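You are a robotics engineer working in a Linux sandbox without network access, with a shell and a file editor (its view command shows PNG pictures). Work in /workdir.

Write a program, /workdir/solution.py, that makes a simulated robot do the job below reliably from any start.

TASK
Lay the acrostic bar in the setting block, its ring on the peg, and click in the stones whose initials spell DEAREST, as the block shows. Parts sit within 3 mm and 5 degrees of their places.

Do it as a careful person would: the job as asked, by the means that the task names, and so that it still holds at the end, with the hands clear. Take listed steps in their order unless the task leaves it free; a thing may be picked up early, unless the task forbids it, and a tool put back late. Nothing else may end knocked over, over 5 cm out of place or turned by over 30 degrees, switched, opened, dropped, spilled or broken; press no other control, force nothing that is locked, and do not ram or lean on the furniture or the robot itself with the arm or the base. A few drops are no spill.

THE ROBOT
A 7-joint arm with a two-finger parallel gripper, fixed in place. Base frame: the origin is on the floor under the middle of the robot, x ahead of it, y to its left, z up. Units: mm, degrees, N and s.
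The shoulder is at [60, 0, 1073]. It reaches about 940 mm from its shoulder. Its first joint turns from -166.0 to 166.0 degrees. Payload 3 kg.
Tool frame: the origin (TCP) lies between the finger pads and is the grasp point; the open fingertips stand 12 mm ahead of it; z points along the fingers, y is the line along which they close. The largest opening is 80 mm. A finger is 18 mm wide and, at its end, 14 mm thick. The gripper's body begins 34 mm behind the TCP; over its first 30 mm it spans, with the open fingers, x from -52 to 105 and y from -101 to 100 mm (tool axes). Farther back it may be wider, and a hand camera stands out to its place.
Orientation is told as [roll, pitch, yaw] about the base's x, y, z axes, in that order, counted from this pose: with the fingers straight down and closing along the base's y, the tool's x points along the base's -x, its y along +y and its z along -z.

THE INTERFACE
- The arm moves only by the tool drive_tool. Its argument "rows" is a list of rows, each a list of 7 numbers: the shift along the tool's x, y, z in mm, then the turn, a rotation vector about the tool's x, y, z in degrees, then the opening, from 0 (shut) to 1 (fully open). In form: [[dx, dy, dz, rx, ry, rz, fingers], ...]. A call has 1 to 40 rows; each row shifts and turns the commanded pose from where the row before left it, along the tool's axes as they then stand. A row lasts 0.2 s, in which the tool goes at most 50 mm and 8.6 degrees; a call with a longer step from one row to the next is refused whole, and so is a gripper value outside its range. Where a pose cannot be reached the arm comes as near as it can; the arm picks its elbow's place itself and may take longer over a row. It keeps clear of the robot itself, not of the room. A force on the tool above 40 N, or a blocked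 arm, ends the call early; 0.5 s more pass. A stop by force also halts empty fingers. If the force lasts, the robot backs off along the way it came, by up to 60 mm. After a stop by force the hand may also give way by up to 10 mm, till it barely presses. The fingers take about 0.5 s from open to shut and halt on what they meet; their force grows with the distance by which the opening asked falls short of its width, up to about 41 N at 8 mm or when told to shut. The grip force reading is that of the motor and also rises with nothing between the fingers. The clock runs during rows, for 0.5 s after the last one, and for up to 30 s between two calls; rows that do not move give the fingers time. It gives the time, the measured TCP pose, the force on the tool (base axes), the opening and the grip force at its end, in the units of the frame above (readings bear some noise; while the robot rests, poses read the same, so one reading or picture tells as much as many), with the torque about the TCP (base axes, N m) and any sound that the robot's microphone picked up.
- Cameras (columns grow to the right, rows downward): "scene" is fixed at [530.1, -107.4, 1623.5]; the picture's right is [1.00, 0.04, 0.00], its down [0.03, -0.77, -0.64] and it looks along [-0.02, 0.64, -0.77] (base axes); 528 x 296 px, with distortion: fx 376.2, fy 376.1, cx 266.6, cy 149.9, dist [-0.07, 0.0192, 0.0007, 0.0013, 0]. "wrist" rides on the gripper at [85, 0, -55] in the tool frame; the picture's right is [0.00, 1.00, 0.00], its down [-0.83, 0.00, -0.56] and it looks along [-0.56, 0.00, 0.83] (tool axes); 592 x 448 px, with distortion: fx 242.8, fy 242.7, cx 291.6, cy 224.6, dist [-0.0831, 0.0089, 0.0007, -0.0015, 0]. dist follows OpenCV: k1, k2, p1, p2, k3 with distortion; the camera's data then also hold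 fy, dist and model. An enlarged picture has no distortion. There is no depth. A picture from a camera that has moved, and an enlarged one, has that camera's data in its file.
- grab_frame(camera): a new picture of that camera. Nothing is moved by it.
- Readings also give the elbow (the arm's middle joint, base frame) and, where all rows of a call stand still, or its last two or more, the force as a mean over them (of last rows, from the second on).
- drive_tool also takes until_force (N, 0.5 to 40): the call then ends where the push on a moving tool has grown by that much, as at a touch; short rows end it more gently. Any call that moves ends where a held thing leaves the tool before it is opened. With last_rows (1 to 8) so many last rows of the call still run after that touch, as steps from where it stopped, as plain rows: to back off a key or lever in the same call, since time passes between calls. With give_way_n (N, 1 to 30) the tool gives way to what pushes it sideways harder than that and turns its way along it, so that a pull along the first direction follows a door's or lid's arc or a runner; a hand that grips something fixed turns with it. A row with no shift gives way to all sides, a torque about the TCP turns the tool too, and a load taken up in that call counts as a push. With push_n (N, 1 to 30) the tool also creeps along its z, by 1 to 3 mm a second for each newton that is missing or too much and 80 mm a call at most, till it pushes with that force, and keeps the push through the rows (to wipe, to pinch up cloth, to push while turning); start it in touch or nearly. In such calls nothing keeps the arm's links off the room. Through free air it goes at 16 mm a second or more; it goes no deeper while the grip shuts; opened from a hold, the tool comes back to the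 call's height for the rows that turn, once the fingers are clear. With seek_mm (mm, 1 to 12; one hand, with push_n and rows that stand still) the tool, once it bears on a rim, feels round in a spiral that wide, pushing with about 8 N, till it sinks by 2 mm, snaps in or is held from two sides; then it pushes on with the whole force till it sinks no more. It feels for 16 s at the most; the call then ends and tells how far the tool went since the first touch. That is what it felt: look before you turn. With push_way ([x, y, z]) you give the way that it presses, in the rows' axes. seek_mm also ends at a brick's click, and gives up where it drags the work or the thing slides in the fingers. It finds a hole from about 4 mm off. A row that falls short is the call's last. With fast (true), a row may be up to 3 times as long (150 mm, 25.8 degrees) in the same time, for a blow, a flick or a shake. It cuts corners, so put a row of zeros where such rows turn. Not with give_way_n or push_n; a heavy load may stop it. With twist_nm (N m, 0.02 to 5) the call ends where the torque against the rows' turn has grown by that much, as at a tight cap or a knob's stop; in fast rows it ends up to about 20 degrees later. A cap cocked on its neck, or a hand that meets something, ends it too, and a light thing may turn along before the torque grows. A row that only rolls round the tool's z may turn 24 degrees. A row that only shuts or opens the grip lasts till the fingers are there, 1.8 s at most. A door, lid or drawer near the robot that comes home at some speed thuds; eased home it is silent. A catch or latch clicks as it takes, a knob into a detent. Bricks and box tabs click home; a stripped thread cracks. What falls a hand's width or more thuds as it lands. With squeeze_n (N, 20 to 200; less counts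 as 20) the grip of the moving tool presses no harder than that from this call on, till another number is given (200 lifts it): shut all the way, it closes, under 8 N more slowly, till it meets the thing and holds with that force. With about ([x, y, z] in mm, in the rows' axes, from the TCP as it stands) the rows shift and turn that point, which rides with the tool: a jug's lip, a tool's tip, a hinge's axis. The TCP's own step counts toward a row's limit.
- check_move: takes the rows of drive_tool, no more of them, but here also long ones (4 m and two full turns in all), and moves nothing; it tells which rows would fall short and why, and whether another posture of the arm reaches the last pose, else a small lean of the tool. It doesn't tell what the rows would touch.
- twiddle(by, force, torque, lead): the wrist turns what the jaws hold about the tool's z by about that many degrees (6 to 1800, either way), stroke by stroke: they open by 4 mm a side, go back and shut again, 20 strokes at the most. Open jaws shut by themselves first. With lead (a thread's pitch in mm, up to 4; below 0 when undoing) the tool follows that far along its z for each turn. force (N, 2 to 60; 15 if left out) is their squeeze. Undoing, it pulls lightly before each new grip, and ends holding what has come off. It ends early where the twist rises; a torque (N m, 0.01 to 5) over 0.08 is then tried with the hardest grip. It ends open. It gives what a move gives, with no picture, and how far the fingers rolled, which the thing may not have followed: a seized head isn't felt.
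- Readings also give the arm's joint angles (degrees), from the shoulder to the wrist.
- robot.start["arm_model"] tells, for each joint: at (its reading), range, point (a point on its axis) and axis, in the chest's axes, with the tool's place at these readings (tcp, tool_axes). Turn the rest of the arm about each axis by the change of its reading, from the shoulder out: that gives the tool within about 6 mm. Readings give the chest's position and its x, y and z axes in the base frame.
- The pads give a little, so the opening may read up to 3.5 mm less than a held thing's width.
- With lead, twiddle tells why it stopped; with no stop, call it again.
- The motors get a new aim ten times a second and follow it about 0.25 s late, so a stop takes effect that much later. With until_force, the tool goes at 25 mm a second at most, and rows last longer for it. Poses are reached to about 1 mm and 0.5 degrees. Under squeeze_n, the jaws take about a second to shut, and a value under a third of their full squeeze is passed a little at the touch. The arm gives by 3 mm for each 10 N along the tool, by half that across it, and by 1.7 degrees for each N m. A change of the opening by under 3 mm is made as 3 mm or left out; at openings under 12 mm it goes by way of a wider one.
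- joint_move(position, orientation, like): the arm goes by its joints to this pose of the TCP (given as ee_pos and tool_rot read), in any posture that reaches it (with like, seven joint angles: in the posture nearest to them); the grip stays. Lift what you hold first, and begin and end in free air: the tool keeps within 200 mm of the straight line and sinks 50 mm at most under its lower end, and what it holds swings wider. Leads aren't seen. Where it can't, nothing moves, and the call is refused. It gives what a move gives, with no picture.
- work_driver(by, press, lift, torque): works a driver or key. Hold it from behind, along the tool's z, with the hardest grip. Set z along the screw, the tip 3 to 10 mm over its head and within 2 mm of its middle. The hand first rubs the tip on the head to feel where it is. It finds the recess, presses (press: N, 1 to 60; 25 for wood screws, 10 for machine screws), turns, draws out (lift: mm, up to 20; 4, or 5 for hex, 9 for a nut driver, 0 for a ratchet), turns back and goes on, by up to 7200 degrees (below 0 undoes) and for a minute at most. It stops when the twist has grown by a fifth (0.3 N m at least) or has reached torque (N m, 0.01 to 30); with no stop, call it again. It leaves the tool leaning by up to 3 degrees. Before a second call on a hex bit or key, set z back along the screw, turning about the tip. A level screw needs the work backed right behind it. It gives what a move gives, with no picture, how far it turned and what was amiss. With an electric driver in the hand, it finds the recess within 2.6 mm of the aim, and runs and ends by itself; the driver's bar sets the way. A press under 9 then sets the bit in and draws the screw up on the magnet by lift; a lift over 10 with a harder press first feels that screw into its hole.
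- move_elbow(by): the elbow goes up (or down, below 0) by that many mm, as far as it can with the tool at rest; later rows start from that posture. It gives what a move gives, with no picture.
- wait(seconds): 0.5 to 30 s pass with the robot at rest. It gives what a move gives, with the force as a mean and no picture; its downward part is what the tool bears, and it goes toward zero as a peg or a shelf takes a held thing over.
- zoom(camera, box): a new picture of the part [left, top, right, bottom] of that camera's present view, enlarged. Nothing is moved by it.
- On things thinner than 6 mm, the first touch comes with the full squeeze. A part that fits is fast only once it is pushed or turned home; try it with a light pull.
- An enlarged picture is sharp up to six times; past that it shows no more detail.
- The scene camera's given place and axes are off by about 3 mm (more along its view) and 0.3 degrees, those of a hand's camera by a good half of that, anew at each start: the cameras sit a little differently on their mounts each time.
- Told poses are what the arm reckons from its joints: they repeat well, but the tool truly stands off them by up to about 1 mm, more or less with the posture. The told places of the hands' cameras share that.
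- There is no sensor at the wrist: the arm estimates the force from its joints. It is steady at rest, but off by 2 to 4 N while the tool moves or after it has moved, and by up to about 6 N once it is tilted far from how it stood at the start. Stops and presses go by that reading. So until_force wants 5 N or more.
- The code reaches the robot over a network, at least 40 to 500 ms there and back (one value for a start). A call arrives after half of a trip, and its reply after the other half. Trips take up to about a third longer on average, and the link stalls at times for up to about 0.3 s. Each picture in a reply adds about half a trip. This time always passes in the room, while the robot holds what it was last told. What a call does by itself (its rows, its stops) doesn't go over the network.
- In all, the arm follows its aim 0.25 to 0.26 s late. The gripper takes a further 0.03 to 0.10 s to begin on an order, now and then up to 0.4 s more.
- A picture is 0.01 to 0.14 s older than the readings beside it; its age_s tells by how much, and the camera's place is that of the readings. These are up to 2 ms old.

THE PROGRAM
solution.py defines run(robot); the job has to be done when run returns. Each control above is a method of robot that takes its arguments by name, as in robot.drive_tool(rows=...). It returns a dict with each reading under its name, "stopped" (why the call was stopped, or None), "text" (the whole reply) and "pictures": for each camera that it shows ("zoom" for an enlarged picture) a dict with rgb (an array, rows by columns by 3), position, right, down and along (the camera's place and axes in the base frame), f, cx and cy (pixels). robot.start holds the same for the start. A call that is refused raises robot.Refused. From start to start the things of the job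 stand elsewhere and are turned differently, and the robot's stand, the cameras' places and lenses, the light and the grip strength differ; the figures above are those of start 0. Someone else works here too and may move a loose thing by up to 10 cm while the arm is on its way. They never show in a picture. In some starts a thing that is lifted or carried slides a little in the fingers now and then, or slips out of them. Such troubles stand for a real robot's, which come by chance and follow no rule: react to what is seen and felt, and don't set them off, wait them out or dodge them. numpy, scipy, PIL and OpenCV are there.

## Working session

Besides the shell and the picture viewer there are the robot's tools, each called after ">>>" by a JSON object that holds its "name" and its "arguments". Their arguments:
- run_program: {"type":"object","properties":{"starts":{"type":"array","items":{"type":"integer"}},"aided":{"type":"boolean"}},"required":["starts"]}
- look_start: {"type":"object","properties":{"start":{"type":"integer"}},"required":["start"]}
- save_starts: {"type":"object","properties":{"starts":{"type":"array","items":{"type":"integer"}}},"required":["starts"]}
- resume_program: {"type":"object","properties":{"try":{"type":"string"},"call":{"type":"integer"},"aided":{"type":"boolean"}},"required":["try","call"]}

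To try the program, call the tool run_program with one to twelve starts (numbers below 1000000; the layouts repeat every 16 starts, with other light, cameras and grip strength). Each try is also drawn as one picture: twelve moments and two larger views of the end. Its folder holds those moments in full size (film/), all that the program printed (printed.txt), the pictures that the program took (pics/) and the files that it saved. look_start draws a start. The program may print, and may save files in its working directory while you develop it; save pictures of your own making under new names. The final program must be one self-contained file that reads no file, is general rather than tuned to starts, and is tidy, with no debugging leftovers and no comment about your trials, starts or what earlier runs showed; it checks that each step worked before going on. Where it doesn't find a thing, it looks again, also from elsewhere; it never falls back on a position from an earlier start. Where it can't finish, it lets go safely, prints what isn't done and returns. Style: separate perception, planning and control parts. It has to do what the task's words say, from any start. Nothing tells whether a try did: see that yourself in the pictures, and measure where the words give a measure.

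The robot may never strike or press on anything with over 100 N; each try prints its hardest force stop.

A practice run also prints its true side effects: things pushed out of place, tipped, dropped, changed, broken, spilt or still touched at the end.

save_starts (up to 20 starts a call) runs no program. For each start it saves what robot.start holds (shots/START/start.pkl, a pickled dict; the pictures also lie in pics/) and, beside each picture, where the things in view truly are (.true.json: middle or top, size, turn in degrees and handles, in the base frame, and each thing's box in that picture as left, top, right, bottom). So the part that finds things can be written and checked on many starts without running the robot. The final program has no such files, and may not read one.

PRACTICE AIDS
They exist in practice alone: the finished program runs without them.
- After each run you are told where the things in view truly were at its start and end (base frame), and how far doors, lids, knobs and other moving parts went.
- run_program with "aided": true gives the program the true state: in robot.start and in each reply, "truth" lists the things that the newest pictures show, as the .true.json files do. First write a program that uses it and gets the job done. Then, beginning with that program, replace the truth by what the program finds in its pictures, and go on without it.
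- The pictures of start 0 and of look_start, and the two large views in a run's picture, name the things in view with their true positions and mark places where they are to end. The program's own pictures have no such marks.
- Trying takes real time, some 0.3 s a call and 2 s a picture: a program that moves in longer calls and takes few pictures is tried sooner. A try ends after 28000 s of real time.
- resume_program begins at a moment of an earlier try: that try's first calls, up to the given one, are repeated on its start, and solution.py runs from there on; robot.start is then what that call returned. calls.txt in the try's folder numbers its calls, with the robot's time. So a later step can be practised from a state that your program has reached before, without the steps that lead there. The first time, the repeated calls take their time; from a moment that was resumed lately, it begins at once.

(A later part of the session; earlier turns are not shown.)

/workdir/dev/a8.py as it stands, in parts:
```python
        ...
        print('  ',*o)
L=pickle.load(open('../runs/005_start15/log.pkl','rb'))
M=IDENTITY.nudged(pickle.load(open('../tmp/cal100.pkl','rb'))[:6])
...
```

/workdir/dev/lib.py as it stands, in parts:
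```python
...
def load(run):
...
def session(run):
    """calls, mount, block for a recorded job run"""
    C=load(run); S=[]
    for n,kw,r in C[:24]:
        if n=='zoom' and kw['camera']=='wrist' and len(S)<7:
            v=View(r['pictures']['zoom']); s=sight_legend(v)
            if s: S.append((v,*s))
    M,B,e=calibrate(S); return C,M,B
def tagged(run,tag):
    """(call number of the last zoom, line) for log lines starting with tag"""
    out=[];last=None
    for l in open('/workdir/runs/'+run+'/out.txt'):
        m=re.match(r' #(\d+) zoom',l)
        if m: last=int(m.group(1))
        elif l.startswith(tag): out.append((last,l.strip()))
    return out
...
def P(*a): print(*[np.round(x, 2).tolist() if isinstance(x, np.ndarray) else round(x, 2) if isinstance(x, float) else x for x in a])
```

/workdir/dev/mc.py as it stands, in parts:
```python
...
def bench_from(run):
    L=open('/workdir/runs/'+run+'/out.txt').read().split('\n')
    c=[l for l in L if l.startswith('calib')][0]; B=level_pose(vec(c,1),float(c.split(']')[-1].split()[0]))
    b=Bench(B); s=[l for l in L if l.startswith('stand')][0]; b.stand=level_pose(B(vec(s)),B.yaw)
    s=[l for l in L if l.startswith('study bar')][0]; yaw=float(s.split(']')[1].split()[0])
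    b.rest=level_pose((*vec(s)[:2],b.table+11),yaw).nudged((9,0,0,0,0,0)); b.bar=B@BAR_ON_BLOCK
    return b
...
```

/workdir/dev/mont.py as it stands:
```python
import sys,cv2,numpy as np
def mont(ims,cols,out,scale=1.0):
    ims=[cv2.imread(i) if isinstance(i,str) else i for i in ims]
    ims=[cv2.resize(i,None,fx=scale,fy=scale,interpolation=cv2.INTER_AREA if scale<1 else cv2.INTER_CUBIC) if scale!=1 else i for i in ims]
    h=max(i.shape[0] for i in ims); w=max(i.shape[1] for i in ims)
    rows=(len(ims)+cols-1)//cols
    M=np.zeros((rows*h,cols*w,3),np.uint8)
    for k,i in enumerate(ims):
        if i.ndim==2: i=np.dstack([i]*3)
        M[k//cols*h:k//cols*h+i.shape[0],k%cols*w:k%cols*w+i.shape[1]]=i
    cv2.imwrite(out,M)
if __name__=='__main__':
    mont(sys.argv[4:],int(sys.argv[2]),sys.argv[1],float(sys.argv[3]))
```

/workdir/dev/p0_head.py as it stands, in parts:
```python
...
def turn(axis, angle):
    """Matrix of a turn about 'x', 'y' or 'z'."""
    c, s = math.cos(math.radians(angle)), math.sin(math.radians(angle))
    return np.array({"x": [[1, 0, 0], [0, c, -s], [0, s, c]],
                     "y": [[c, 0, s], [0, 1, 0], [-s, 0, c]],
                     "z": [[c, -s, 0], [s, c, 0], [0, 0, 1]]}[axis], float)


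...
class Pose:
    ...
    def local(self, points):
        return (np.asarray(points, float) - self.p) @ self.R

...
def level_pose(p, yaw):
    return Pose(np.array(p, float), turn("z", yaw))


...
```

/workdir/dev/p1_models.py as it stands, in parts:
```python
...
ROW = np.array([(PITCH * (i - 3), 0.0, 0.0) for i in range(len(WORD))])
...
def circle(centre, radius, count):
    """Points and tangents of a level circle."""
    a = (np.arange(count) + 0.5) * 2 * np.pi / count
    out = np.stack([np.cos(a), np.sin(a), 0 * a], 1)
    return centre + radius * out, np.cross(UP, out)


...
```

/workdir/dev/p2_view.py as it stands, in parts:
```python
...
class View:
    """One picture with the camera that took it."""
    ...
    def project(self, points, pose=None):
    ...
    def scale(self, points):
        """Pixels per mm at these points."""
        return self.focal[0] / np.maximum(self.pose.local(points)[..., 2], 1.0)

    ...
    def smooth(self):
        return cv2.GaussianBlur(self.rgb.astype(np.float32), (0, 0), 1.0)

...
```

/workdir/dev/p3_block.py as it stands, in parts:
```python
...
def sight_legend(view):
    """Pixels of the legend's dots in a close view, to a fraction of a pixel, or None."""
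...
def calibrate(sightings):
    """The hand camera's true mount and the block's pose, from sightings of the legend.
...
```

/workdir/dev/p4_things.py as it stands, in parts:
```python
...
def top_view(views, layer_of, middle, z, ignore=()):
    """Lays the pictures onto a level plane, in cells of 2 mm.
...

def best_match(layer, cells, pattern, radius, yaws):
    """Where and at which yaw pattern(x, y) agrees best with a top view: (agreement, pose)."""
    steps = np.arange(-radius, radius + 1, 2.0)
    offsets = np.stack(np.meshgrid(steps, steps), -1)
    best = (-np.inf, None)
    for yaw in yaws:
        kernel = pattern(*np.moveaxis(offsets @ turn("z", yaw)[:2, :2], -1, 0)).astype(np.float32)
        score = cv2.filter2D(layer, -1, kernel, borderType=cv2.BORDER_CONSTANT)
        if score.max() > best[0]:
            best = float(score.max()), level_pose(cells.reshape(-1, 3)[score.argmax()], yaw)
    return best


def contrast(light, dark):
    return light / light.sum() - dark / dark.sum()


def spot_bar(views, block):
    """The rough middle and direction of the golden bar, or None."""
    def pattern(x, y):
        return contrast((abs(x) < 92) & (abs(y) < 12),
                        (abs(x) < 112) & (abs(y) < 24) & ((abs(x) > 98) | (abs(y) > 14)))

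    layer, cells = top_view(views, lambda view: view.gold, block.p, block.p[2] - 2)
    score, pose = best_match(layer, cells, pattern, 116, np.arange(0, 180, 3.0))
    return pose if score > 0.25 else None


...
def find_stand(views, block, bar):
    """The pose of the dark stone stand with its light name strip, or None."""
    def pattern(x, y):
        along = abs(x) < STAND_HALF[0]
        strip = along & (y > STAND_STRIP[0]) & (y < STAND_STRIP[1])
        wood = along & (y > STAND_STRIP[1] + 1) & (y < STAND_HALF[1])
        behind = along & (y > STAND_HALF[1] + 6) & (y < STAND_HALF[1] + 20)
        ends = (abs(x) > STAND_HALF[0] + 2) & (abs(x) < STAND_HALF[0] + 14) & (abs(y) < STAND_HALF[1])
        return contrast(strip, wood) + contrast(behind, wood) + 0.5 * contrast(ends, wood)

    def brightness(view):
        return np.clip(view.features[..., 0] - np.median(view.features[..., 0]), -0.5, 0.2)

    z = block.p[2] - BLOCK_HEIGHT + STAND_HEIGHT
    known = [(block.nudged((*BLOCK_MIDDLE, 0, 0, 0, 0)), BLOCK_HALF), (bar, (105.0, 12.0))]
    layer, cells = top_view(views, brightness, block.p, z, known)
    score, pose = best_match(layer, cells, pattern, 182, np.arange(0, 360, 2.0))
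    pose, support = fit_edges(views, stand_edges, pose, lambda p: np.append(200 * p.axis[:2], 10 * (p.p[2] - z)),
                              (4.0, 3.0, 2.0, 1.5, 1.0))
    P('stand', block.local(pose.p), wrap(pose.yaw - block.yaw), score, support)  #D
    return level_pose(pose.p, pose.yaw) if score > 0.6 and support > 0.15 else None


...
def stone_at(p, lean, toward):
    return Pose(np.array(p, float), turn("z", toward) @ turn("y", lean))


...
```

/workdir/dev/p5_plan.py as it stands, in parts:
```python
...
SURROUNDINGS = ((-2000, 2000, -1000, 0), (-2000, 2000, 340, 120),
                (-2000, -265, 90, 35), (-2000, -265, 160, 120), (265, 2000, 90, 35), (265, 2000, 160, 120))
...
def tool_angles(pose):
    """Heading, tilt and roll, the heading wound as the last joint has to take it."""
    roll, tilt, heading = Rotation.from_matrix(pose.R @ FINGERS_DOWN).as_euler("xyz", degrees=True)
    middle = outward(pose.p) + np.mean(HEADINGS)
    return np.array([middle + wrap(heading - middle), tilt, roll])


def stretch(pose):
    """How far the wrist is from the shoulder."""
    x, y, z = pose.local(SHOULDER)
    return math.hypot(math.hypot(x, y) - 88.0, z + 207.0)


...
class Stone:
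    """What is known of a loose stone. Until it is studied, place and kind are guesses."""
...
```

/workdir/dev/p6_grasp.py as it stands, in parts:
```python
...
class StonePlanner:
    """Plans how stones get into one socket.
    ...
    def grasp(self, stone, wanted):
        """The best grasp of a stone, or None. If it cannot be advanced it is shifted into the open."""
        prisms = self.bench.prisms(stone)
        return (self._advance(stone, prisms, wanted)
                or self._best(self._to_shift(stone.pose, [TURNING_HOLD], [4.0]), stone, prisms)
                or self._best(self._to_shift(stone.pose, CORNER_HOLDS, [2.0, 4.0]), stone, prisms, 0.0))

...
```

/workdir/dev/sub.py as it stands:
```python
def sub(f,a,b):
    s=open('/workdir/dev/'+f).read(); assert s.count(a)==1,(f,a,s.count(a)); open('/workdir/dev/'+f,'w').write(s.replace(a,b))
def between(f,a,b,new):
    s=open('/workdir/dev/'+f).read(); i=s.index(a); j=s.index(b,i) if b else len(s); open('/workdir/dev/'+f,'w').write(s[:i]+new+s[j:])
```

```bash
cd /workdir/dev && cat lib.py; cat mc.py
```

```text
import pickle,time,glob,os,sys
from mont import mont
for _f in sorted(glob.glob('/workdir/dev/p[0-6]*.py')): exec(open(_f).read())
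def load(run):
    d='/workdir/runs/'+run; out=[]
    with open(d+'/calls.pkl','rb') as f:
        while True:
            try: n,kw,r=pickle.load(f)
            except EOFError: break
            for v in r.get('pictures',{}).values(): v['rgb']=cv2.imdecode(v['rgb'],1)
            out.append((n,kw,r))
    return out
def draw(v,pose,edges,k=2,half=110,centre=None):
    P,T=edges(pose.local(v.pose.p)); uv=v.project(pose(P)); c=(v.project(pose.p) if centre is None else centre).astype(int)
    im=cv2.resize(cv2.getRectSubPix(v.rgb,(2*half+1,2*half+1),(float(c[0]),float(c[1]))),None,fx=k,fy=k,interpolation=cv2.INTER_CUBIC)
    for p in uv: cv2.circle(im,tuple(int(q) for q in np.round((p-c+half+0.5)*k-0.5)),1,(0,255,255),-1)
    return im[:,:,::-1]
import re,ast
def session(run):
    """calls, mount, block for a recorded job run"""
    C=load(run); S=[]
    for n,kw,r in C[:24]:
        if n=='zoom' and kw['camera']=='wrist' and len(S)<7:
            v=View(r['pictures']['zoom']); s=sight_legend(v)
            if s: S.append((v,*s))
    M,B,e=calibrate(S); return C,M,B
def tagged(run,tag):
    """(call number of the last zoom, line) for log lines starting with tag"""
    out=[];last=None
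    for l in open('/workdir/runs/'+run+'/out.txt'):
        m=re.match(r' #(\d+) zoom',l)
        if m: last=int(m.group(1))
        elif l.startswith(tag): out.append((last,l.strip()))
    return out
def vec(l,k=0): return np.array(ast.literal_eval(re.findall(r'\[[^\[\]]*\]',l)[k]))
def toolpose(C,i):
    while 'ee_pos' not in C[i][2]: i-=1
    r=C[i][2]; ro,ti,he=r['tool_rot']; return Pose(np.array(r['ee_pos'],float),tool_axes(he,ti,ro))
def P(*a): print(*[np.round(x, 2).tolist() if isinstance(x, np.ndarray) else round(x, 2) if isinstance(x, float) else x for x in a])
from lib import *
def bench_from(run):
    L=open('/workdir/runs/'+run+'/out.txt').read().split('\n')
    c=[l for l in L if l.startswith('calib')][0]; B=level_pose(vec(c,1),float(c.split(']')[-1].split()[0]))
    b=Bench(B); s=[l for l in L if l.startswith('stand')][0]; b.stand=level_pose(B(vec(s)),B.yaw)
    s=[l for l in L if l.startswith('study bar')][0]; yaw=float(s.split(']')[1].split()[0])
    b.rest=level_pose((*vec(s)[:2],b.table+11),yaw).nudged((9,0,0,0,0,0)); b.bar=B@BAR_ON_BLOCK
    return b
if __name__=='__main__':
    rng=np.random.default_rng(1); ims=[]
    for run in sys.argv[1:]:
        b=bench_from(run); b.filled={0,1,2}; im=np.full((520,720,3),255,np.uint8); pl=StonePlanner(b,3); n=bad=0
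        px=lambda p:(int(b.block.local(p)[0]+360),int(320-b.block.local(p)[1]))
        for pr in b.fixtures(): cv2.polylines(im,[np.array([px(pr.pose((sx*pr.half[0],sy*pr.half[1],0))) for sx,sy in ((1,1),(1,-1),(-1,-1),(-1,1))])],True,(0,0,0))
        t=time.time()
        while n<260:
            p=b.block((rng.uniform(-300,300),rng.uniform(-180,220),0)) if n%2 else b.block((rng.uniform(-130,130),rng.uniform(-160,80),0))
            lean=rng.choice([0,42,42,42,90,90,132,180]); g=b.table
            for pr in b.fixtures():
                if pr.beside(p)<0: g=pr.pose.p[2]
            if inside(b.bar,BAR_HALF,p): g=b.bar.p[2]
            pose=stone_at((*p[:2],g+resting_height(lean)),lean,rng.uniform(0,360))
            pts=pose(STONE_POINTS)
            if any(((pr.beside(pts)<0)&(pts[:,2]<pr.pose.p[2]-0.3)).any() for pr in b.prisms()): continue
            st=Stone(pose,'ruby',True); b.stones=[st]; gr=pl.grasp(st,True); n+=1; bad+=gr is None
            col=(0,0,255) if gr is None else (0,160,0) if gr.opening<25 else (255,120,0)
            cv2.circle(im,px(pose.p),5,col,-1 if gr is None else 1); cv2.line(im,px(pose.p),px(pose((0,0,12))),col,1)
        print(run,n,bad,time.time()-t); cv2.putText(im,run,(5,20),0,0.6,(0,0,0)); ims.append(im)
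    mont(ims,2,'/workdir/tmp/m.png',1.0)
```

```bash
cd /workdir/dev && grep -H '^stand' ../runs/*/out.txt | sed 's/..\/runs\///; s/\/out.txt//' | awk '{print}' | cut -c1-120; cat > t238.py <<'E'
from mc import *
b=bench_from('020_start238'); st=Stone(stone_at((791.3,426.3,769.3),179,0),None,True); b.stones=[st]
P(b.block.local(st.pose.p))
pl=StonePlanner(b,0)
print(pl.grasp(st,False))
import lib
lib.SURROUNDINGS=lib.SURROUNDINGS[:2]
g=pl.grasp(st,False); P(tool_angles(g.tool),stretch(g.tool),g.release_tilt)
E
python3 t238.py
```

```text
013_start194:stand [-0.8, -122.77, -8.03] 0.06 1.04 0.61
013_start196:stand [-0.46, -122.64, -8.01] 0.29 0.79 0.39
013_start199:stand [-0.04, -115.99, -8.03] 0.91 1.09 0.56
013_start201:stand [-1.14, -123.01, -8.01] 0.0 0.99 0.63
013_start201:stand [-1.0, -122.39, -8.0] 0.07 1.05 0.48
013_start202:stand [-0.76, -122.83, -8.02] 0.11 0.9 0.57
013_start203:stand [-0.64, -123.1, -8.03] 0.07 1.02 0.54
013_start206:stand [-1.18, -122.71, -8.02] 0.14 0.93 0.5
014_start208:stand [-0.25, -122.84, -8.01] 0.15 0.97 0.45
014_start209:stand [0.55, -122.88, -8.0] 0.14 1.12 0.38
014_start210:stand [-0.84, -122.54, -8.02] 0.11 1.02 0.45
014_start211:stand [-1.59, -122.68, -8.0] -0.21 0.96 0.33
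014_start212:stand [-1.6, -122.46, -8.0] -0.03 0.77 0.51
014_start213:stand [-0.72, -122.37, -8.01] 0.27 1.08 0.35
014_start214:stand [-1.33, -122.09, -8.01] -0.01 1.07 0.54
014_start215:stand [0.63, -114.86, -8.0] 0.65 1.02 0.45
014_start216:stand [-1.19, -122.76, -8.02] 0.03 1.09 0.47
014_start217:stand [-1.15, -123.01, -8.03] -0.12 0.82 0.46
014_start218:stand [-1.63, -122.39, -8.01] 0.27 0.87 0.29
014_start219:stand [-0.46, -123.04, -7.99] -0.05 0.99 0.49
016_start212:stand [-1.9, -122.02, -7.98] -0.12 0.99 0.34
017_start163:stand [-1.19, -122.26, -8.01] 0.23 1.08 0.39
018_start220:stand [-0.64, -122.78, -8.02] 0.15 1.2 0.41
018_start221:stand [-1.28, -122.78, -8.0] -0.1 1.06 0.52
018_start221:stand [-0.81, -122.6, -8.0] -0.06 1.13 0.41
018_start222:stand [0.04, -122.2, -8.0] -0.03 1.0 0.46
018_start223:stand [0.28, -122.91, -8.02] 0.3 0.98 0.4
018_start224:stand [-0.73, -122.7, -8.01] 0.13 0.96 0.43
018_start225:stand [0.34, -122.68, -8.01] -0.11 1.0 0.38
018_start225:stand [-1.36, -120.92, -8.02] 0.41 1.11 0.35
018_start226:stand [-1.27, -122.99, -8.02] -0.18 1.07 0.44
018_start226:stand [-1.04, -121.96, -8.02] -0.15 1.06 0.37
018_start226:stand [-0.4, -122.67, -8.02] -0.06 1.06 0.33
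018_start227:stand [-0.94, -122.89, -8.02] 0.16 0.97 0.42
018_start228:stand [-0.9, -122.29, -7.99] -0.07 0.89 0.56
018_start229:stand [-0.6, -122.84, -8.02] 0.2 1.11 0.46
018_start230:stand [-0.72, -122.63, -8.03] 0.16 1.04 0.41
018_start231:stand [-0.01, -115.4, -8.0] 0.94 1.19 0.5
019_start226:stand [-1.7, -123.26, -8.03] -0.17 1.14 0.44
020_start232:stand [-1.17, -122.43, -8.02] -0.04 1.12 0.5
020_start233:stand [-0.56, -122.93, -8.03] 0.18 1.07 0.43
020_start234:stand [-1.24, -122.25, -8.01] 0.02 0.96 0.49
020_start235:stand [-1.38, -122.54, -8.01] -0.19 0.82 0.44
020_start236:stand [-1.14, -122.35, -8.01] 0.31 1.12 0.38
020_start237:stand [0.03, -122.55, -8.0] 0.33 1.03 0.26
020_start238:stand [-0.94, -122.71, -8.02] -0.04 0.95 0.52
020_start239:stand [-217.91, -208.61, -8.0] -0.16 0.8 0.08
020_start240:stand [-218.84, -208.86, -8.0] 0.08 0.8 0.08
020_start241:stand [-1.36, -122.88, -8.02] -0.23 1.12 0.41
020_start242:stand [-1.32, -122.91, -8.02] -0.13 0.92 0.52
020_start242:stand [-1.13, -122.5, -8.0] -0.0 1.02 0.41
020_start243:stand [-1.79, -123.33, -8.0] -0.67 1.0 0.25
[257.07, 104.75, -10.06]
None
[180.0, 35.0, 0.0] 686.24 -13.0
```

```bash
cd /workdir/dev && cat b12.py | head -40; cat > b13.py <<'E'
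from lib import *
import lib
def survey_views(run):
    C,M,B=session(run)
    n=tagged(run,'stand')[0][0]
    Z=[i for i,c in enumerate(C[:n+1]) if c[0]=='zoom'][-8:]
    return [View(C[i][2]['pictures']['zoom'],M) for i in Z],B
if __name__=='__main__':
    ims=[]
    for run in sys.argv[1:]:
        V,B=survey_views(run)
        rgb=np.stack([top_view(V,lambda v:v.smooth[...,c].copy(),B.p,B.p[2]-8)[0] for c in (2,1,0)],-1)
        ims.append(cv2.resize(rgb.astype(np.uint8)[::-1],None,fx=1.5,fy=1.5))
    mont(ims,2,'/workdir/tmp/m.png',1.0)
E
python3 b13.py 020_start239 020_start240
```

```text
from lay import *
import collections
def stones_of(l):
    S=[]
    for t in truth(l):
        if t['name'].endswith(' stone') and not any(n==t['name'] and np.linalg.norm(np.array(t['centre'])-c)<5 for n,c in S): S.append((t['name'],np.array(t['centre'],float)))
    return S
for f in sorted(glob.glob(sys.argv[1])):
    run=f.split('/')[-2]; s=int(run.split('start')[1]); L=open(f).read().split('\n')
    c=[l for l in L if l.startswith('calib')][0]; B=level_pose(vec(c,1),float(c.split(']')[-1].split()[0]))
    sv=[l for l in L if l.startswith('survey')][0]; F=ast.literal_eval(sv[7:sv.index(')] ')+2])
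    T=[(n[:-6],B.local(c)[:2]) for n,c in stones_of(s%16)]
    miss=[(n,p.round().tolist()) for n,p in T if min(np.linalg.norm(p-q) for k,q in F)>14]
    wrong=[(n,k) for n,p in T for k,q in F if np.linalg.norm(p-q)<14 and k and k!=n]
    false=[(k,q) for k,q in F if min(np.linalg.norm(p-q) for n,p in T)>14]
    if len(miss)<6 and (miss or wrong or false): print(run,len(T),'miss',miss,'wrong',wrong,'false',false)
```

View /workdir/tmp/m.png

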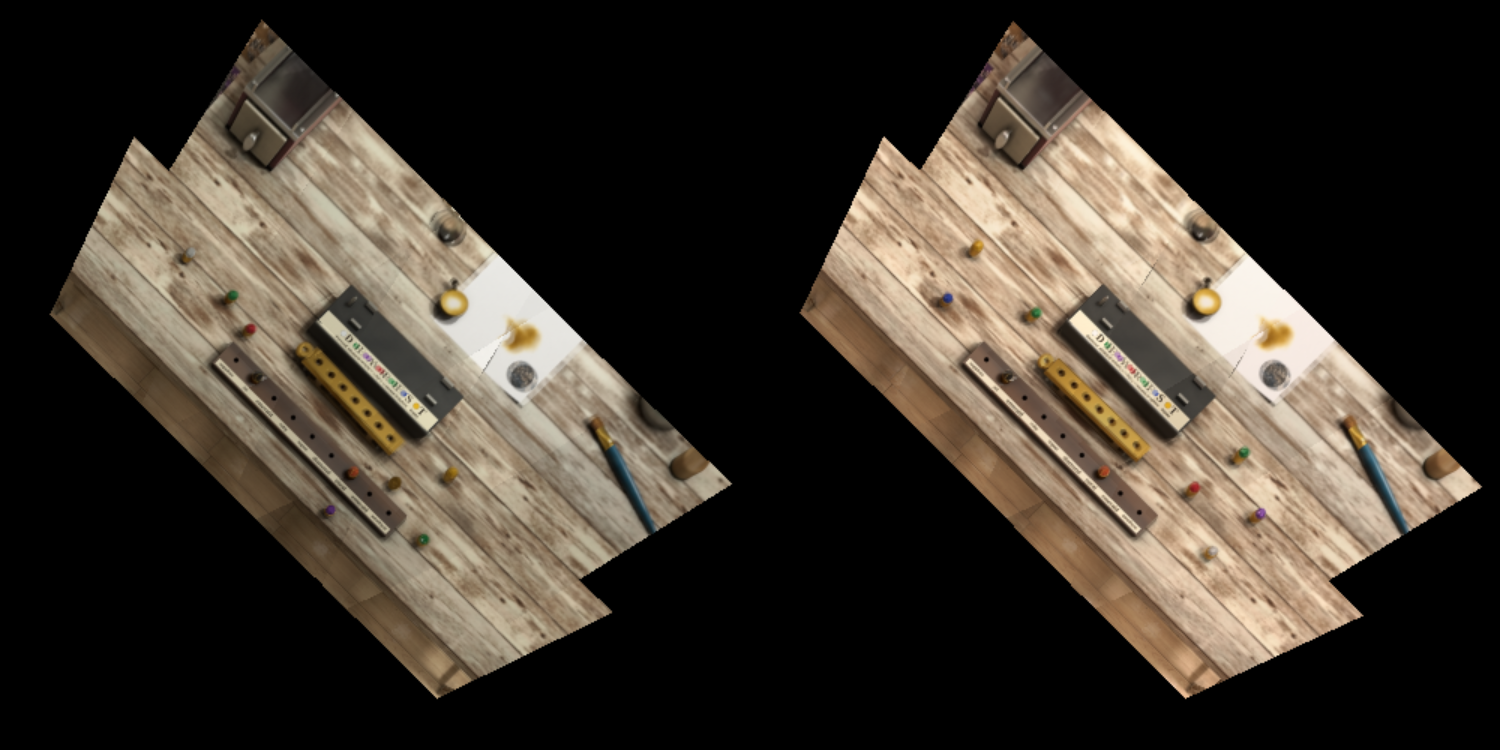

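```bash
cd /workdir/dev && python3 - <<'E'
from sub import *
between('p4_things.py','def best_match(','def contrast(','''def best_match(layer, cells, patterns, radius, yaws):
    """Where and at which yaw all of patterns(x, y) agree best with a top view: (agreement, pose)."""
    steps = np.arange(-radius, radius + 1, 2.0)
    offsets = np.stack(np.meshgrid(steps, steps), -1)
    best = (-np.inf, None)
    for yaw in yaws:
        kernels = patterns(*np.moveaxis(offsets @ turn("z", yaw)[:2, :2], -1, 0))
        score = np.min([cv2.filter2D(layer, -1, kernel.astype(np.float32), borderType=cv2.BORDER_CONSTANT)
                        for kernel in kernels], axis=0)
        if score.max() > best[0]:
            best = float(score.max()), level_pose(cells.reshape(-1, 3)[score.argmax()], yaw)
    return best


''')
sub('p4_things.py','''    def pattern(x, y):
        return contrast((abs(x) < 92) & (abs(y) < 12),
                        (abs(x) < 112) & (abs(y) < 24) & ((abs(x) > 98) | (abs(y) > 14)))
''','''    def patterns(x, y):
        return [contrast((abs(x) < 92) & (abs(y) < 12),
                         (abs(x) < 112) & (abs(y) < 24) & ((abs(x) > 98) | (abs(y) > 14)))]
''')
sub('p4_things.py','best_match(layer, cells, pattern, 116','best_match(layer, cells, patterns, 116')
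sub('p4_things.py','''    def pattern(x, y):
        along''','''    def patterns(x, y):
        along''')
sub('p4_things.py','''        return contrast(strip, wood) + contrast(behind, wood) + 0.5 * contrast(ends, wood)''','''        return [contrast(light, wood) for light in (strip, behind, ends)]''')
sub('p4_things.py','best_match(layer, cells, pattern, 182','best_match(layer, cells, patterns, 182')
E
cat > b14.py <<'E'
from b13 import *
for f in sorted(glob.glob(sys.argv[1])):
    run=f.split('/')[-2]
    try: V,B=survey_views(run)
    except Exception as e: continue
    bar=spot_bar(V,B); t=time.time(); print(run,end=' '); find_stand(V,B,bar); print('   ',round(time.time()-t,1),end=' ')
E
(python3 b14.py '../runs/01[348]*/out.txt' > /workdir/tmp/a.txt &  python3 b14.py '../runs/020*/out.txt' > /workdir/tmp/b.txt; wait); cat /workdir/tmp/a.txt /workdir/tmp/b.txt
```

```text
013_start194 stand [-0.8, -122.77, -8.03] 0.06 0.34 0.61
    4.1 013_start196 stand [-0.45, -122.64, -8.01] 0.29 0.26 0.39
    4.0 013_start199 stand [-0.04, -115.99, -8.03] 0.91 0.38 0.56
    4.2 013_start201 stand [-7.32, -122.93, -8.01] 0.03 0.34 0.31
    4.3 013_start202 stand [-0.76, -122.83, -8.02] 0.11 0.26 0.57
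    4.3 013_start203 stand [-0.64, -123.1, -8.03] 0.07 0.34 0.54
    4.2 013_start206 stand [-1.18, -122.71, -8.02] 0.14 0.33 0.5
    4.2 014_start208 stand [-0.25, -122.84, -8.01] 0.15 0.3 0.45
    4.3 014_start209 stand [0.55, -122.88, -8.0] 0.14 0.43 0.38
    4.2 014_start210 stand [-0.84, -122.54, -8.02] 0.11 0.31 0.45
    4.3 014_start211 stand [-1.63, -120.47, -8.0] -1.63 0.32 0.16
    4.2 014_start212 stand [-1.6, -122.46, -8.0] -0.03 0.26 0.51
    4.4 014_start213 stand [-0.72, -122.37, -8.01] 0.27 0.4 0.35
    4.4 014_start214 stand [-1.33, -122.09, -8.01] -0.01 0.38 0.54
    4.2 014_start215 stand [0.63, -114.86, -8.0] 0.64 0.35 0.45
    4.0 014_start216 stand [-1.19, -122.76, -8.02] 0.03 0.4 0.47
    4.1 014_start217 stand [-7.27, -122.9, -8.01] -0.09 0.26 0.27
    4.3 014_start218 stand [-1.63, -122.39, -8.01] 0.27 0.25 0.29
    4.3 014_start219 stand [-0.46, -123.04, -7.99] -0.05 0.32 0.49
    4.4 018_start220 stand [-0.64, -122.78, -8.02] 0.15 0.42 0.41
    4.3 018_start221 stand [-1.28, -122.78, -8.0] -0.1 0.39 0.52
    4.2 018_start222 stand [0.04, -122.2, -8.0] -0.03 0.35 0.46
    4.2 018_start223 stand [0.28, -122.91, -8.02] 0.3 0.34 0.4
    4.2 018_start224 stand [-0.73, -122.7, -8.01] 0.13 0.29 0.43
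    4.2 018_start225 stand [0.34, -122.68, -8.01] -0.11 0.36 0.38
    4.1 018_start226 stand [-1.27, -122.99, -8.02] -0.18 0.33 0.44
    4.2 018_start227 stand [-1.0, -121.63, -8.01] -0.51 0.33 0.2
    4.1 018_start228 stand [-0.9, -122.29, -7.99] -0.07 0.3 0.56
    4.2 018_start229 stand [-0.6, -122.84, -8.02] 0.2 0.42 0.46
    4.3 018_start230 stand [-0.72, -122.64, -8.03] 0.16 0.39 0.41
    4.3 018_start231 stand [-0.01, -115.4, -8.0] 0.94 0.42 0.5
    4.3 020_start232 stand [-1.17, -122.43, -8.02] -0.04 0.42 0.5
    4.2 020_start233 stand [-6.68, -122.89, -8.01] 0.12 0.36 0.28
    4.1 020_start234 stand [-1.24, -122.25, -8.01] 0.02 0.29 0.49
    4.1 020_start235 stand [-1.38, -122.54, -8.01] -0.19 0.25 0.44
    4.1 020_start236 stand [-1.14, -122.35, -8.01] 0.31 0.4 0.38
    4.2 020_start237 stand [0.04, -122.55, -8.0] 0.33 0.38 0.26
    4.1 020_start238 stand [-0.94, -122.71, -8.02] -0.04 0.33 0.52
    4.1 020_start239 stand [-1.31, -123.37, -8.01] -0.19 0.25 0.44
    4.3 020_start240 stand [-0.53, -122.27, -8.02] 0.22 0.23 0.46
    4.2 020_start241 stand [-1.36, -122.88, -8.02] -0.23 0.42 0.41
    4.3 020_start242 stand [-1.32, -122.91, -8.02] -0.13 0.28 0.52
    4.2 020_start243 stand [-1.8, -122.68, -8.0] -1.03 0.35 0.22
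    4.3 
```

```bash
cd /workdir/dev && python3 - <<'E'
from sub import *
sub('p4_things.py','''        kernels = patterns(*np.moveaxis(offsets @ turn("z", yaw)[:2, :2], -1, 0))
        score = np.min([cv2.filter2D(layer, -1, kernel.astype(np.float32), borderType=cv2.BORDER_CONSTANT)
                        for kernel in kernels], axis=0)
''','''        kernels = np.float32(patterns(*np.moveaxis(offsets @ turn("z", yaw)[:2, :2], -1, 0)))
        scores = [cv2.filter2D(layer, -1, kernel, borderType=cv2.BORDER_CONSTANT) for kernel in kernels]
        score = np.prod(np.maximum(scores, 0), axis=0) ** (1 / len(scores))
''')
sub('p4_things.py','score > 0.6 and support > 0.15','score > 0.12 and support > 0.15')
E
(python3 b14.py '../runs/01[34]*/out.txt' > /workdir/tmp/a.txt &  python3 b14.py '../runs/0[12][80]*/out.txt' > /workdir/tmp/b.txt; wait); cat /workdir/tmp/a.txt /workdir/tmp/b.txt
```

```text
013_start194 stand [-0.8, -122.77, -8.03] 0.06 0.41 0.61
    4.7 013_start196 stand [-0.46, -122.64, -8.01] 0.29 0.3 0.39
    4.6 013_start199 stand [-0.04, -115.99, -8.03] 0.91 0.42 0.56
    4.5 013_start201 stand [-1.14, -123.01, -8.01] 0.0 0.39 0.63
    4.5 013_start202 stand [-0.76, -122.83, -8.02] 0.11 0.35 0.57
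    4.7 013_start203 stand [-0.64, -123.1, -8.03] 0.07 0.4 0.54
    4.5 013_start206 stand [-1.18, -122.71, -8.02] 0.14 0.36 0.5
    4.6 014_start208 stand [-0.25, -122.84, -8.01] 0.15 0.39 0.45
    4.6 014_start209 stand [0.55, -122.88, -8.0] 0.14 0.44 0.38
    4.6 014_start210 stand [-0.84, -122.54, -8.02] 0.11 0.4 0.45
    4.5 014_start211 stand [-1.59, -122.68, -8.0] -0.21 0.38 0.33
    4.4 014_start212 stand [-1.6, -122.46, -8.0] -0.03 0.3 0.51
    4.7 014_start213 stand [-0.72, -122.37, -8.01] 0.27 0.43 0.35
    4.6 014_start214 stand [-1.33, -122.09, -8.01] -0.01 0.43 0.54
    4.5 014_start215 stand [0.63, -114.86, -8.0] 0.65 0.4 0.45
    4.5 014_start216 stand [-1.19, -122.76, -8.02] 0.03 0.43 0.47
    4.6 014_start217 stand [-1.15, -123.01, -8.03] -0.12 0.32 0.46
    4.5 014_start218 stand [-1.63, -122.39, -8.01] 0.27 0.34 0.29
    4.4 014_start219 stand [-0.46, -123.04, -7.99] -0.05 0.39 0.49
    4.2 018_start220 stand [-0.64, -122.78, -8.02] 0.15 0.47 0.41
    4.6 018_start221 stand [-1.28, -122.78, -8.0] -0.1 0.42 0.52
    4.6 018_start222 stand [0.04, -122.2, -8.0] -0.03 0.39 0.46
    4.5 018_start223 stand [0.28, -122.91, -8.02] 0.3 0.39 0.4
    4.6 018_start224 stand [-0.73, -122.7, -8.01] 0.13 0.38 0.43
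    4.8 018_start225 stand [0.34, -122.68, -8.01] -0.11 0.39 0.38
    4.6 018_start226 stand [-1.27, -122.99, -8.02] -0.18 0.42 0.44
    4.7 018_start227 stand [-0.94, -122.89, -8.02] 0.16 0.38 0.42
    4.6 018_start228 stand [-0.9, -122.29, -7.99] -0.07 0.35 0.56
    4.6 018_start229 stand [-0.6, -122.84, -8.02] 0.2 0.44 0.46
    4.5 018_start230 stand [-0.72, -122.63, -8.03] 0.16 0.41 0.41
    4.5 018_start231 stand [-0.01, -115.4, -8.0] 0.94 0.47 0.5
    4.5 020_start232 stand [-1.17, -122.43, -8.02] -0.04 0.44 0.5
    4.7 020_start233 stand [-0.56, -122.93, -8.03] 0.18 0.42 0.43
    4.5 020_start234 stand [-1.24, -122.25, -8.01] 0.02 0.38 0.49
    4.5 020_start235 stand [-1.38, -122.54, -8.01] -0.19 0.32 0.44
    4.5 020_start236 stand [-1.14, -122.35, -8.01] 0.31 0.44 0.38
    4.5 020_start237 stand [0.03, -122.55, -8.0] 0.33 0.41 0.26
    4.3 020_start238 stand [-0.94, -122.71, -8.02] -0.04 0.37 0.52
    4.1 020_start239 stand [-1.31, -123.37, -8.01] -0.19 0.3 0.44
    4.4 020_start240 stand [-0.53, -122.27, -8.02] 0.22 0.31 0.46
    4.2 020_start241 stand [-1.36, -122.88, -8.02] -0.23 0.44 0.41
    4.2 020_start242 stand [-1.32, -122.91, -8.02] -0.13 0.37 0.52
    4.1 020_start243 stand [-1.79, -123.33, -8.0] -0.67 0.4 0.25
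    4.1 
```

```bash
cd /workdir/dev && for r in 020_start232 020_start243; do echo == $r; grep -n -B4 -A6 -i "over 40\|above 40\|40 N\|force limit\|too much\|blocked" ../runs/$r/out.txt | cut -c1-330 | head -40; done; grep -v '^ #' ../runs/020_start243/out.txt | cut -c1-200 | head -32
```

```text
== 020_start232
173-bar local [-0.01, 0.41, -0.01] 0.55 [174.14, 20.0, 0.0] 687.65
174- #129 2 {'until_force': 8.0} [545.3, 639.8, 806.2] [-0.2, 19.9, 174.0] w 13.8 24.9 F [1.4, 0.4, 1.0] t 200.3 
175- #130 11 {'until_force': 8.0} [544.5, 640.1, 800.2] [-0.5, 20.0, 174.0] w 13.8 25.0 F [-0.3, 0.4, 1.2] t 202.8 ["stopped in row 9: the force on the tool changed by as much as was asked; the commanded pose now lies on the row's line, as far along as the tool got"]
176-entered [-0.13, -0.04, 1.15]
177: #131 24 {'until_force': 19.0} [544.4, 640.1, 798.5] [0.0, 20.5, 174.2] w 14.0 24.7 F [2.6, 2.0, 6.0] t 206.5 ['stopped in row 15: the force on the tool passed its limit at 40 N (the readings are from after the stop); the commanded pose is now the measured one']
178- #132 2  [544.7, 640.2, 798.5] [0.1, 20.4, 174.2] w 19.0 0.1 F [2.0, 2.9, 1.2] t 207.6 
179- #133 4  [544.9, 639.9, 822.4] [0.1, 20.4, 174.2] w 19.0 0.1 F [-0.7, 1.0, 0.2] t 209.0 
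180- #134 zoom
181-set? [-0.23, 0.31, 0.67] 0.02 0.69 None
182- #135 3  [549.0, 641.0, 817.8] [-0.1, 15.3, -176.8] w 0.0 20.3 F [-1.3, -0.4, 2.1] t 210.6 
183- #136 7 {'until_force': 8.0} [548.2, 640.8, 811.7] [0.1, 15.1, -176.8] w 0.0 18.9 F [-0.9, 0.6, 8.2] t 212.7 
== 020_start243
193-bar local [0.01, 0.01, -0.0] 0.48 [174.58, 25.0, 0.0] 712.25
194- #142 2 {'until_force': 8.0} [685.6, 568.4, 806.1] [0.1, 25.1, 174.6] w 13.8 26.7 F [0.4, -1.7, 0.3] t 218.8 
195- #143 11 {'until_force': 8.0} [685.9, 568.7, 800.1] [-0.2, 25.3, 174.5] w 13.8 27.2 F [0.1, -0.9, 1.0] t 221.2 ["stopped in row 9: the force on the tool changed by as much as was asked; the commanded pose now lies on the row's line, as far along as the tool got"]
196-entered [0.4, 0.21, 1.44]
197: #144 24 {'until_force': 19.0} [685.8, 569.2, 798.8] [-0.2, 25.5, 174.5] w 13.8 26.5 F [1.3, -1.5, 1.4] t 224.7 ['stopped in row 16: the force on the tool passed its limit at 40 N (the readings are from after the stop); the commanded pose is now the measured one']
198- #145 2  [685.7, 569.1, 798.6] [-0.2, 25.5, 174.5] w 19.0 0.3 F [1.0, -1.8, 2.9] t 225.7 
199- #146 4  [685.4, 568.9, 821.8] [-0.2, 25.5, 174.5] w 18.8 0.1 F [1.0, -0.5, 0.1] t 227.0 
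200- #147 zoom
201-set? [-0.08, -0.76, 0.75] 0.79 0.71 None
202- #148 5  [687.9, 568.4, 818.3] [0.0, 25.3, -152.2] w 0.0 20.6 F [-0.1, -1.7, 1.7] t 228.8 
203- #149 1 {'until_force': 8.0} [687.6, 569.2, 816.2] [0.1, 24.8, -152.3] w 0.0 21.1 F [-0.2, -1.6, 1.4] t 229.6 
calib 7 [-1.56, -0.85, 1.55] [676.24, 534.73, 776.98] -44.27 0.46
stand [-1.79, -123.33, -8.0] -0.67 1.0 0.25
survey [(None, [-216.0, -155.0]), ('sapphire', [-229.0, -88.0]), (None, [-144.0, -73.0]), ('emerald', [-173.0, -28.0]), ('ruby', [-23.0, -167.0]), (None, [-110.0, -119.0]), (None, [70.0, -121.0]), ('e
study bar [630.87, 476.4, 771.17] -43.39 0.6 0.78 None
bar hover [631.36, 476.84, 772.13] -43.47 0.56 0.72 36.0 [-15.0, 0.0, 8.8]
bar held [-14.75, 1.23, 8.4] [-15.13, 0.21, 8.66] [-0.0, 0.29, 0.4] 0.69
bar held [-14.54, 1.22, 8.76] [-14.75, 1.23, 8.4] [-0.0, 0.07, -0.08] 0.66
bar release [-44.13, -0.2, 14.01] 712.48 1.55 [-0.01, -0.21, 1.55]
bed view 0.24 [-0.82, -1.0, -0.19]
bed view 0.65 [-0.2, -0.02, -0.03]
check bar [[1.83, -2.55, 0.7], [1.82, -0.76, -2.86]] 1.37 0.28 None
SETBACK the bar does not lie in its bed 
study bar [694.21, 557.77, 784.41] -43.49 2.28 0.75 None
drag [642.81, 606.51, 790.2] [1.71, 3.13, -0.0] [208.51, 25.0, 0.0]
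bed view 0.67 [-0.77, -1.16, -0.62]
check bar [[-0.22, 1.57, -1.76], [-0.26, 0.13, -0.02]] 0.76 0.81 None
=== slot 0
measure [521.9, 582.21, 767.88] 0.89 -61.35 0.7 topaz None
measure [418.51, 576.86, 767.94] 1.65 -16.01 0.66 diamond None
grasp [180.0, 30.0, 0.0] 558.81 30 True 23.0
measure [419.99, 575.66, 767.94] 0.76 -35.35 0.67 diamond None
held [-5.24, 0.14, 9.95] [-4.64, 0.0, 11.05] -3.15 0.31231493
bar local [0.41, 0.4, -0.02] 0.19 [192.56, 30.0, 0.0] 689.47
entered [-0.04, 0.71, 4.33]
held [-5.13, 0.07, 10.28] [-4.64, 0.0, 11.05] -3.5 0.27821392
bar local [0.2, 0.23, -0.01] 0.14 [192.56, 30.0, 0.0] 689.47
place [756.49, 302.88, 779.87] [123.39, 30.0, 0.0]
bed view 0.68 [-0.13, 0.48, -0.24]
check bar [[-0.3, 1.4, -1.53], [-0.33, 0.16, 0.19]] 0.81 0.81 None
measure [755.68, 302.26, 767.98] 1.03 -145.37 0.7 diamond None
grasp [140.0, 30.0, 0.0] 643.26 30 True 23.0
measure [756.58, 301.01, 768.02] 0.41 -72.19 0.7 diamond None
```

```bash
cd /workdir/dev && python3 - <<'E'
import re,glob,collections
D=collections.defaultdict(list)
for f in sorted(glob.glob('../runs/0[12]*/out.txt')):
    if f<'../runs/014': continue
    L=[l for l in open(f) if l.startswith(' #') and '[' in l]
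    for a,l in zip(L,L[1:]):
        m=re.match(r" #\d+ (\d+) \{'until_force': (\d+)\.0\} \[[-\d.]+, [-\d.]+, ([\d.]+)\]",l)
        if m and int(m.group(2))>10:
            z0=float(re.search(r"\[[-\d.]+, [-\d.]+, ([\d.]+)\]",a).group(1))
            r=re.search(r'row (\d+)',l); w=float(re.search(r' w ([\d.]+)',l).group(1))
            D[(int(m.group(2)),w>5)].append((int(r.group(1)) if r else -1,'L' if 'limit' in l else '', 's' if 'snap' in l else '',round(z0-float(m.group(3)),1)))
for k,v in sorted(D.items()):
    print(k,len(v),sorted(collections.Counter((a,b,c) for a,b,c,d in v).items()))
E
```

```text
(19, True) 267 [((9, '', 's'), 1), ((11, '', ''), 2), ((11, '', 's'), 2), ((12, '', ''), 12), ((12, '', 's'), 19), ((13, '', ''), 17), ((13, '', 's'), 25), ((14, '', ''), 33), ((14, '', 's'), 31), ((15, '', ''), 30), ((15, '', 's'), 21), ((15, 'L', ''), 1), ((16, '', ''), 11), ((16, '', 's'), 30), ((16, 'L', ''), 1), ((17, '', ''), 7), ((17, '', 's'), 12), ((18, '', ''), 2), ((18, '', 's'), 6), ((19, '', ''), 1), ((19, '', 's'), 2), ((20, '', 's'), 1)]
(24, False) 71 [((14, '', 's'), 1), ((15, '', 's'), 4), ((16, '', 's'), 13), ((17, '', 's'), 14), ((18, '', 's'), 13), ((19, '', 's'), 9), ((20, '', 's'), 9), ((21, '', 's'), 5), ((22, '', 's'), 3)]
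(26, True) 50 [((14, '', 's'), 1), ((15, '', 's'), 2), ((16, '', ''), 2), ((16, '', 's'), 3), ((17, '', 's'), 6), ((18, '', 's'), 4), ((18, 'L', ''), 1), ((19, '', 's'), 6), ((20, '', 's'), 13), ((20, 'L', 's'), 1), ((21, '', 's'), 6), ((21, 'L', 's'), 1), ((22, '', 's'), 2), ((22, 'L', 's'), 1), ((23, '', ''), 1)]
```

```bash
cd /workdir/dev && grep -H '^calib' ../runs/0[12]*/out.txt | sed 's/..\/runs\///; s/\/out.txt//' | awk '{print $1,$2,$8,$9,$10}' | column -c 200; cat > t243.py <<'E'
from lib import *
C=load(sys.argv[1]); S=[]; ims=[]
for n,kw,r in C[:24]:
    if n=='zoom' and kw['camera']=='wrist' and len(S)<7:
        v=View(r['pictures']['zoom']); s=sight_legend(v)
        if s: S.append((v,*s))
M,B,e=calibrate(S); P(M.p,B.p,B.yaw,e)
for v,b,px in S:
    d=B(ROW[1:]); P(((v.project(d,v.told@M)-px)/v.scale(d)[:,None]).T, b.p, b.yaw)
    im=v.rgb[...,::-1].copy()
    for p in px: cv2.circle(im,tuple(np.rint(p).astype(int).tolist()),2,(255,255,0),-1)
    ims.append(im)
for k in range(7):
    M,B,e=calibrate(S[:k]+S[k+1:]); P(k,M.p,B.p,B.yaw,e)
mont(ims,3,'/workdir/tmp/m.png',0.8)
E
python3 t243.py 020_start243
```

```text
[-1.56, -0.85, 1.55] [676.24, 534.73, 776.98] -44.27 0.46
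[[-0.45, -0.5, -0.51, -0.47, -0.39, -0.26], [0.45, 0.46, 0.45, 0.45, 0.44, 0.43]] [680.08, 532.19, 778.45] -44.85
[[-0.24, -0.25, -0.21, -0.12, 0.04, 0.25], [-0.16, -0.14, -0.13, -0.12, -0.12, -0.12]] [678.52, 532.29, 778.05] -44.81
[[0.07, -0.08, -0.1, 0.0, 0.23, 0.59], [-0.24, -0.2, -0.16, -0.13, -0.11, -0.09]] [678.35, 532.82, 777.84] -45.09
[[-0.01, -0.02, 0.01, 0.09, 0.22, 0.4], [-0.12, -0.14, -0.21, -0.34, -0.52, -0.78]] [676.44, 531.01, 778.15] -44.76
[[1.37, 1.22, 1.07, 0.92, 0.77, 0.62], [-0.9, -0.47, -0.03, 0.41, 0.84, 1.27]] [675.59, 531.64, 780.85] -45.05
[[-0.37, -0.54, -0.65, -0.7, -0.68, -0.59], [0.17, 0.14, 0.12, 0.13, 0.16, 0.23]] [671.83, 534.67, 777.86] -44.72
[[-0.0, -0.0, 0.07, 0.2, 0.38, 0.6], [0.29, 0.22, 0.09, -0.08, -0.3, -0.55]] [675.43, 538.03, 777.41] -44.84
0 [-3.44, -0.38, 2.54] [676.15, 534.97, 776.22] -44.05 0.4
1 [-1.22, 0.24, 0.83] [676.03, 534.67, 777.88] -44.39 0.5
2 [-1.86, -1.02, 2.57] [676.58, 535.03, 775.75] -43.91 0.46
3 [-1.81, -1.34, 2.37] [676.37, 534.8, 776.8] -43.95 0.44
4 [-1.29, 0.39, -0.46] [675.72, 534.37, 778.56] -44.79 0.28
5 [-1.17, -1.74, 1.39] [676.67, 534.67, 776.84] -44.41 0.4
6 [-1.35, -1.89, 2.18] [676.33, 535.04, 776.21] -44.29 0.46bash: column: command not found
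```

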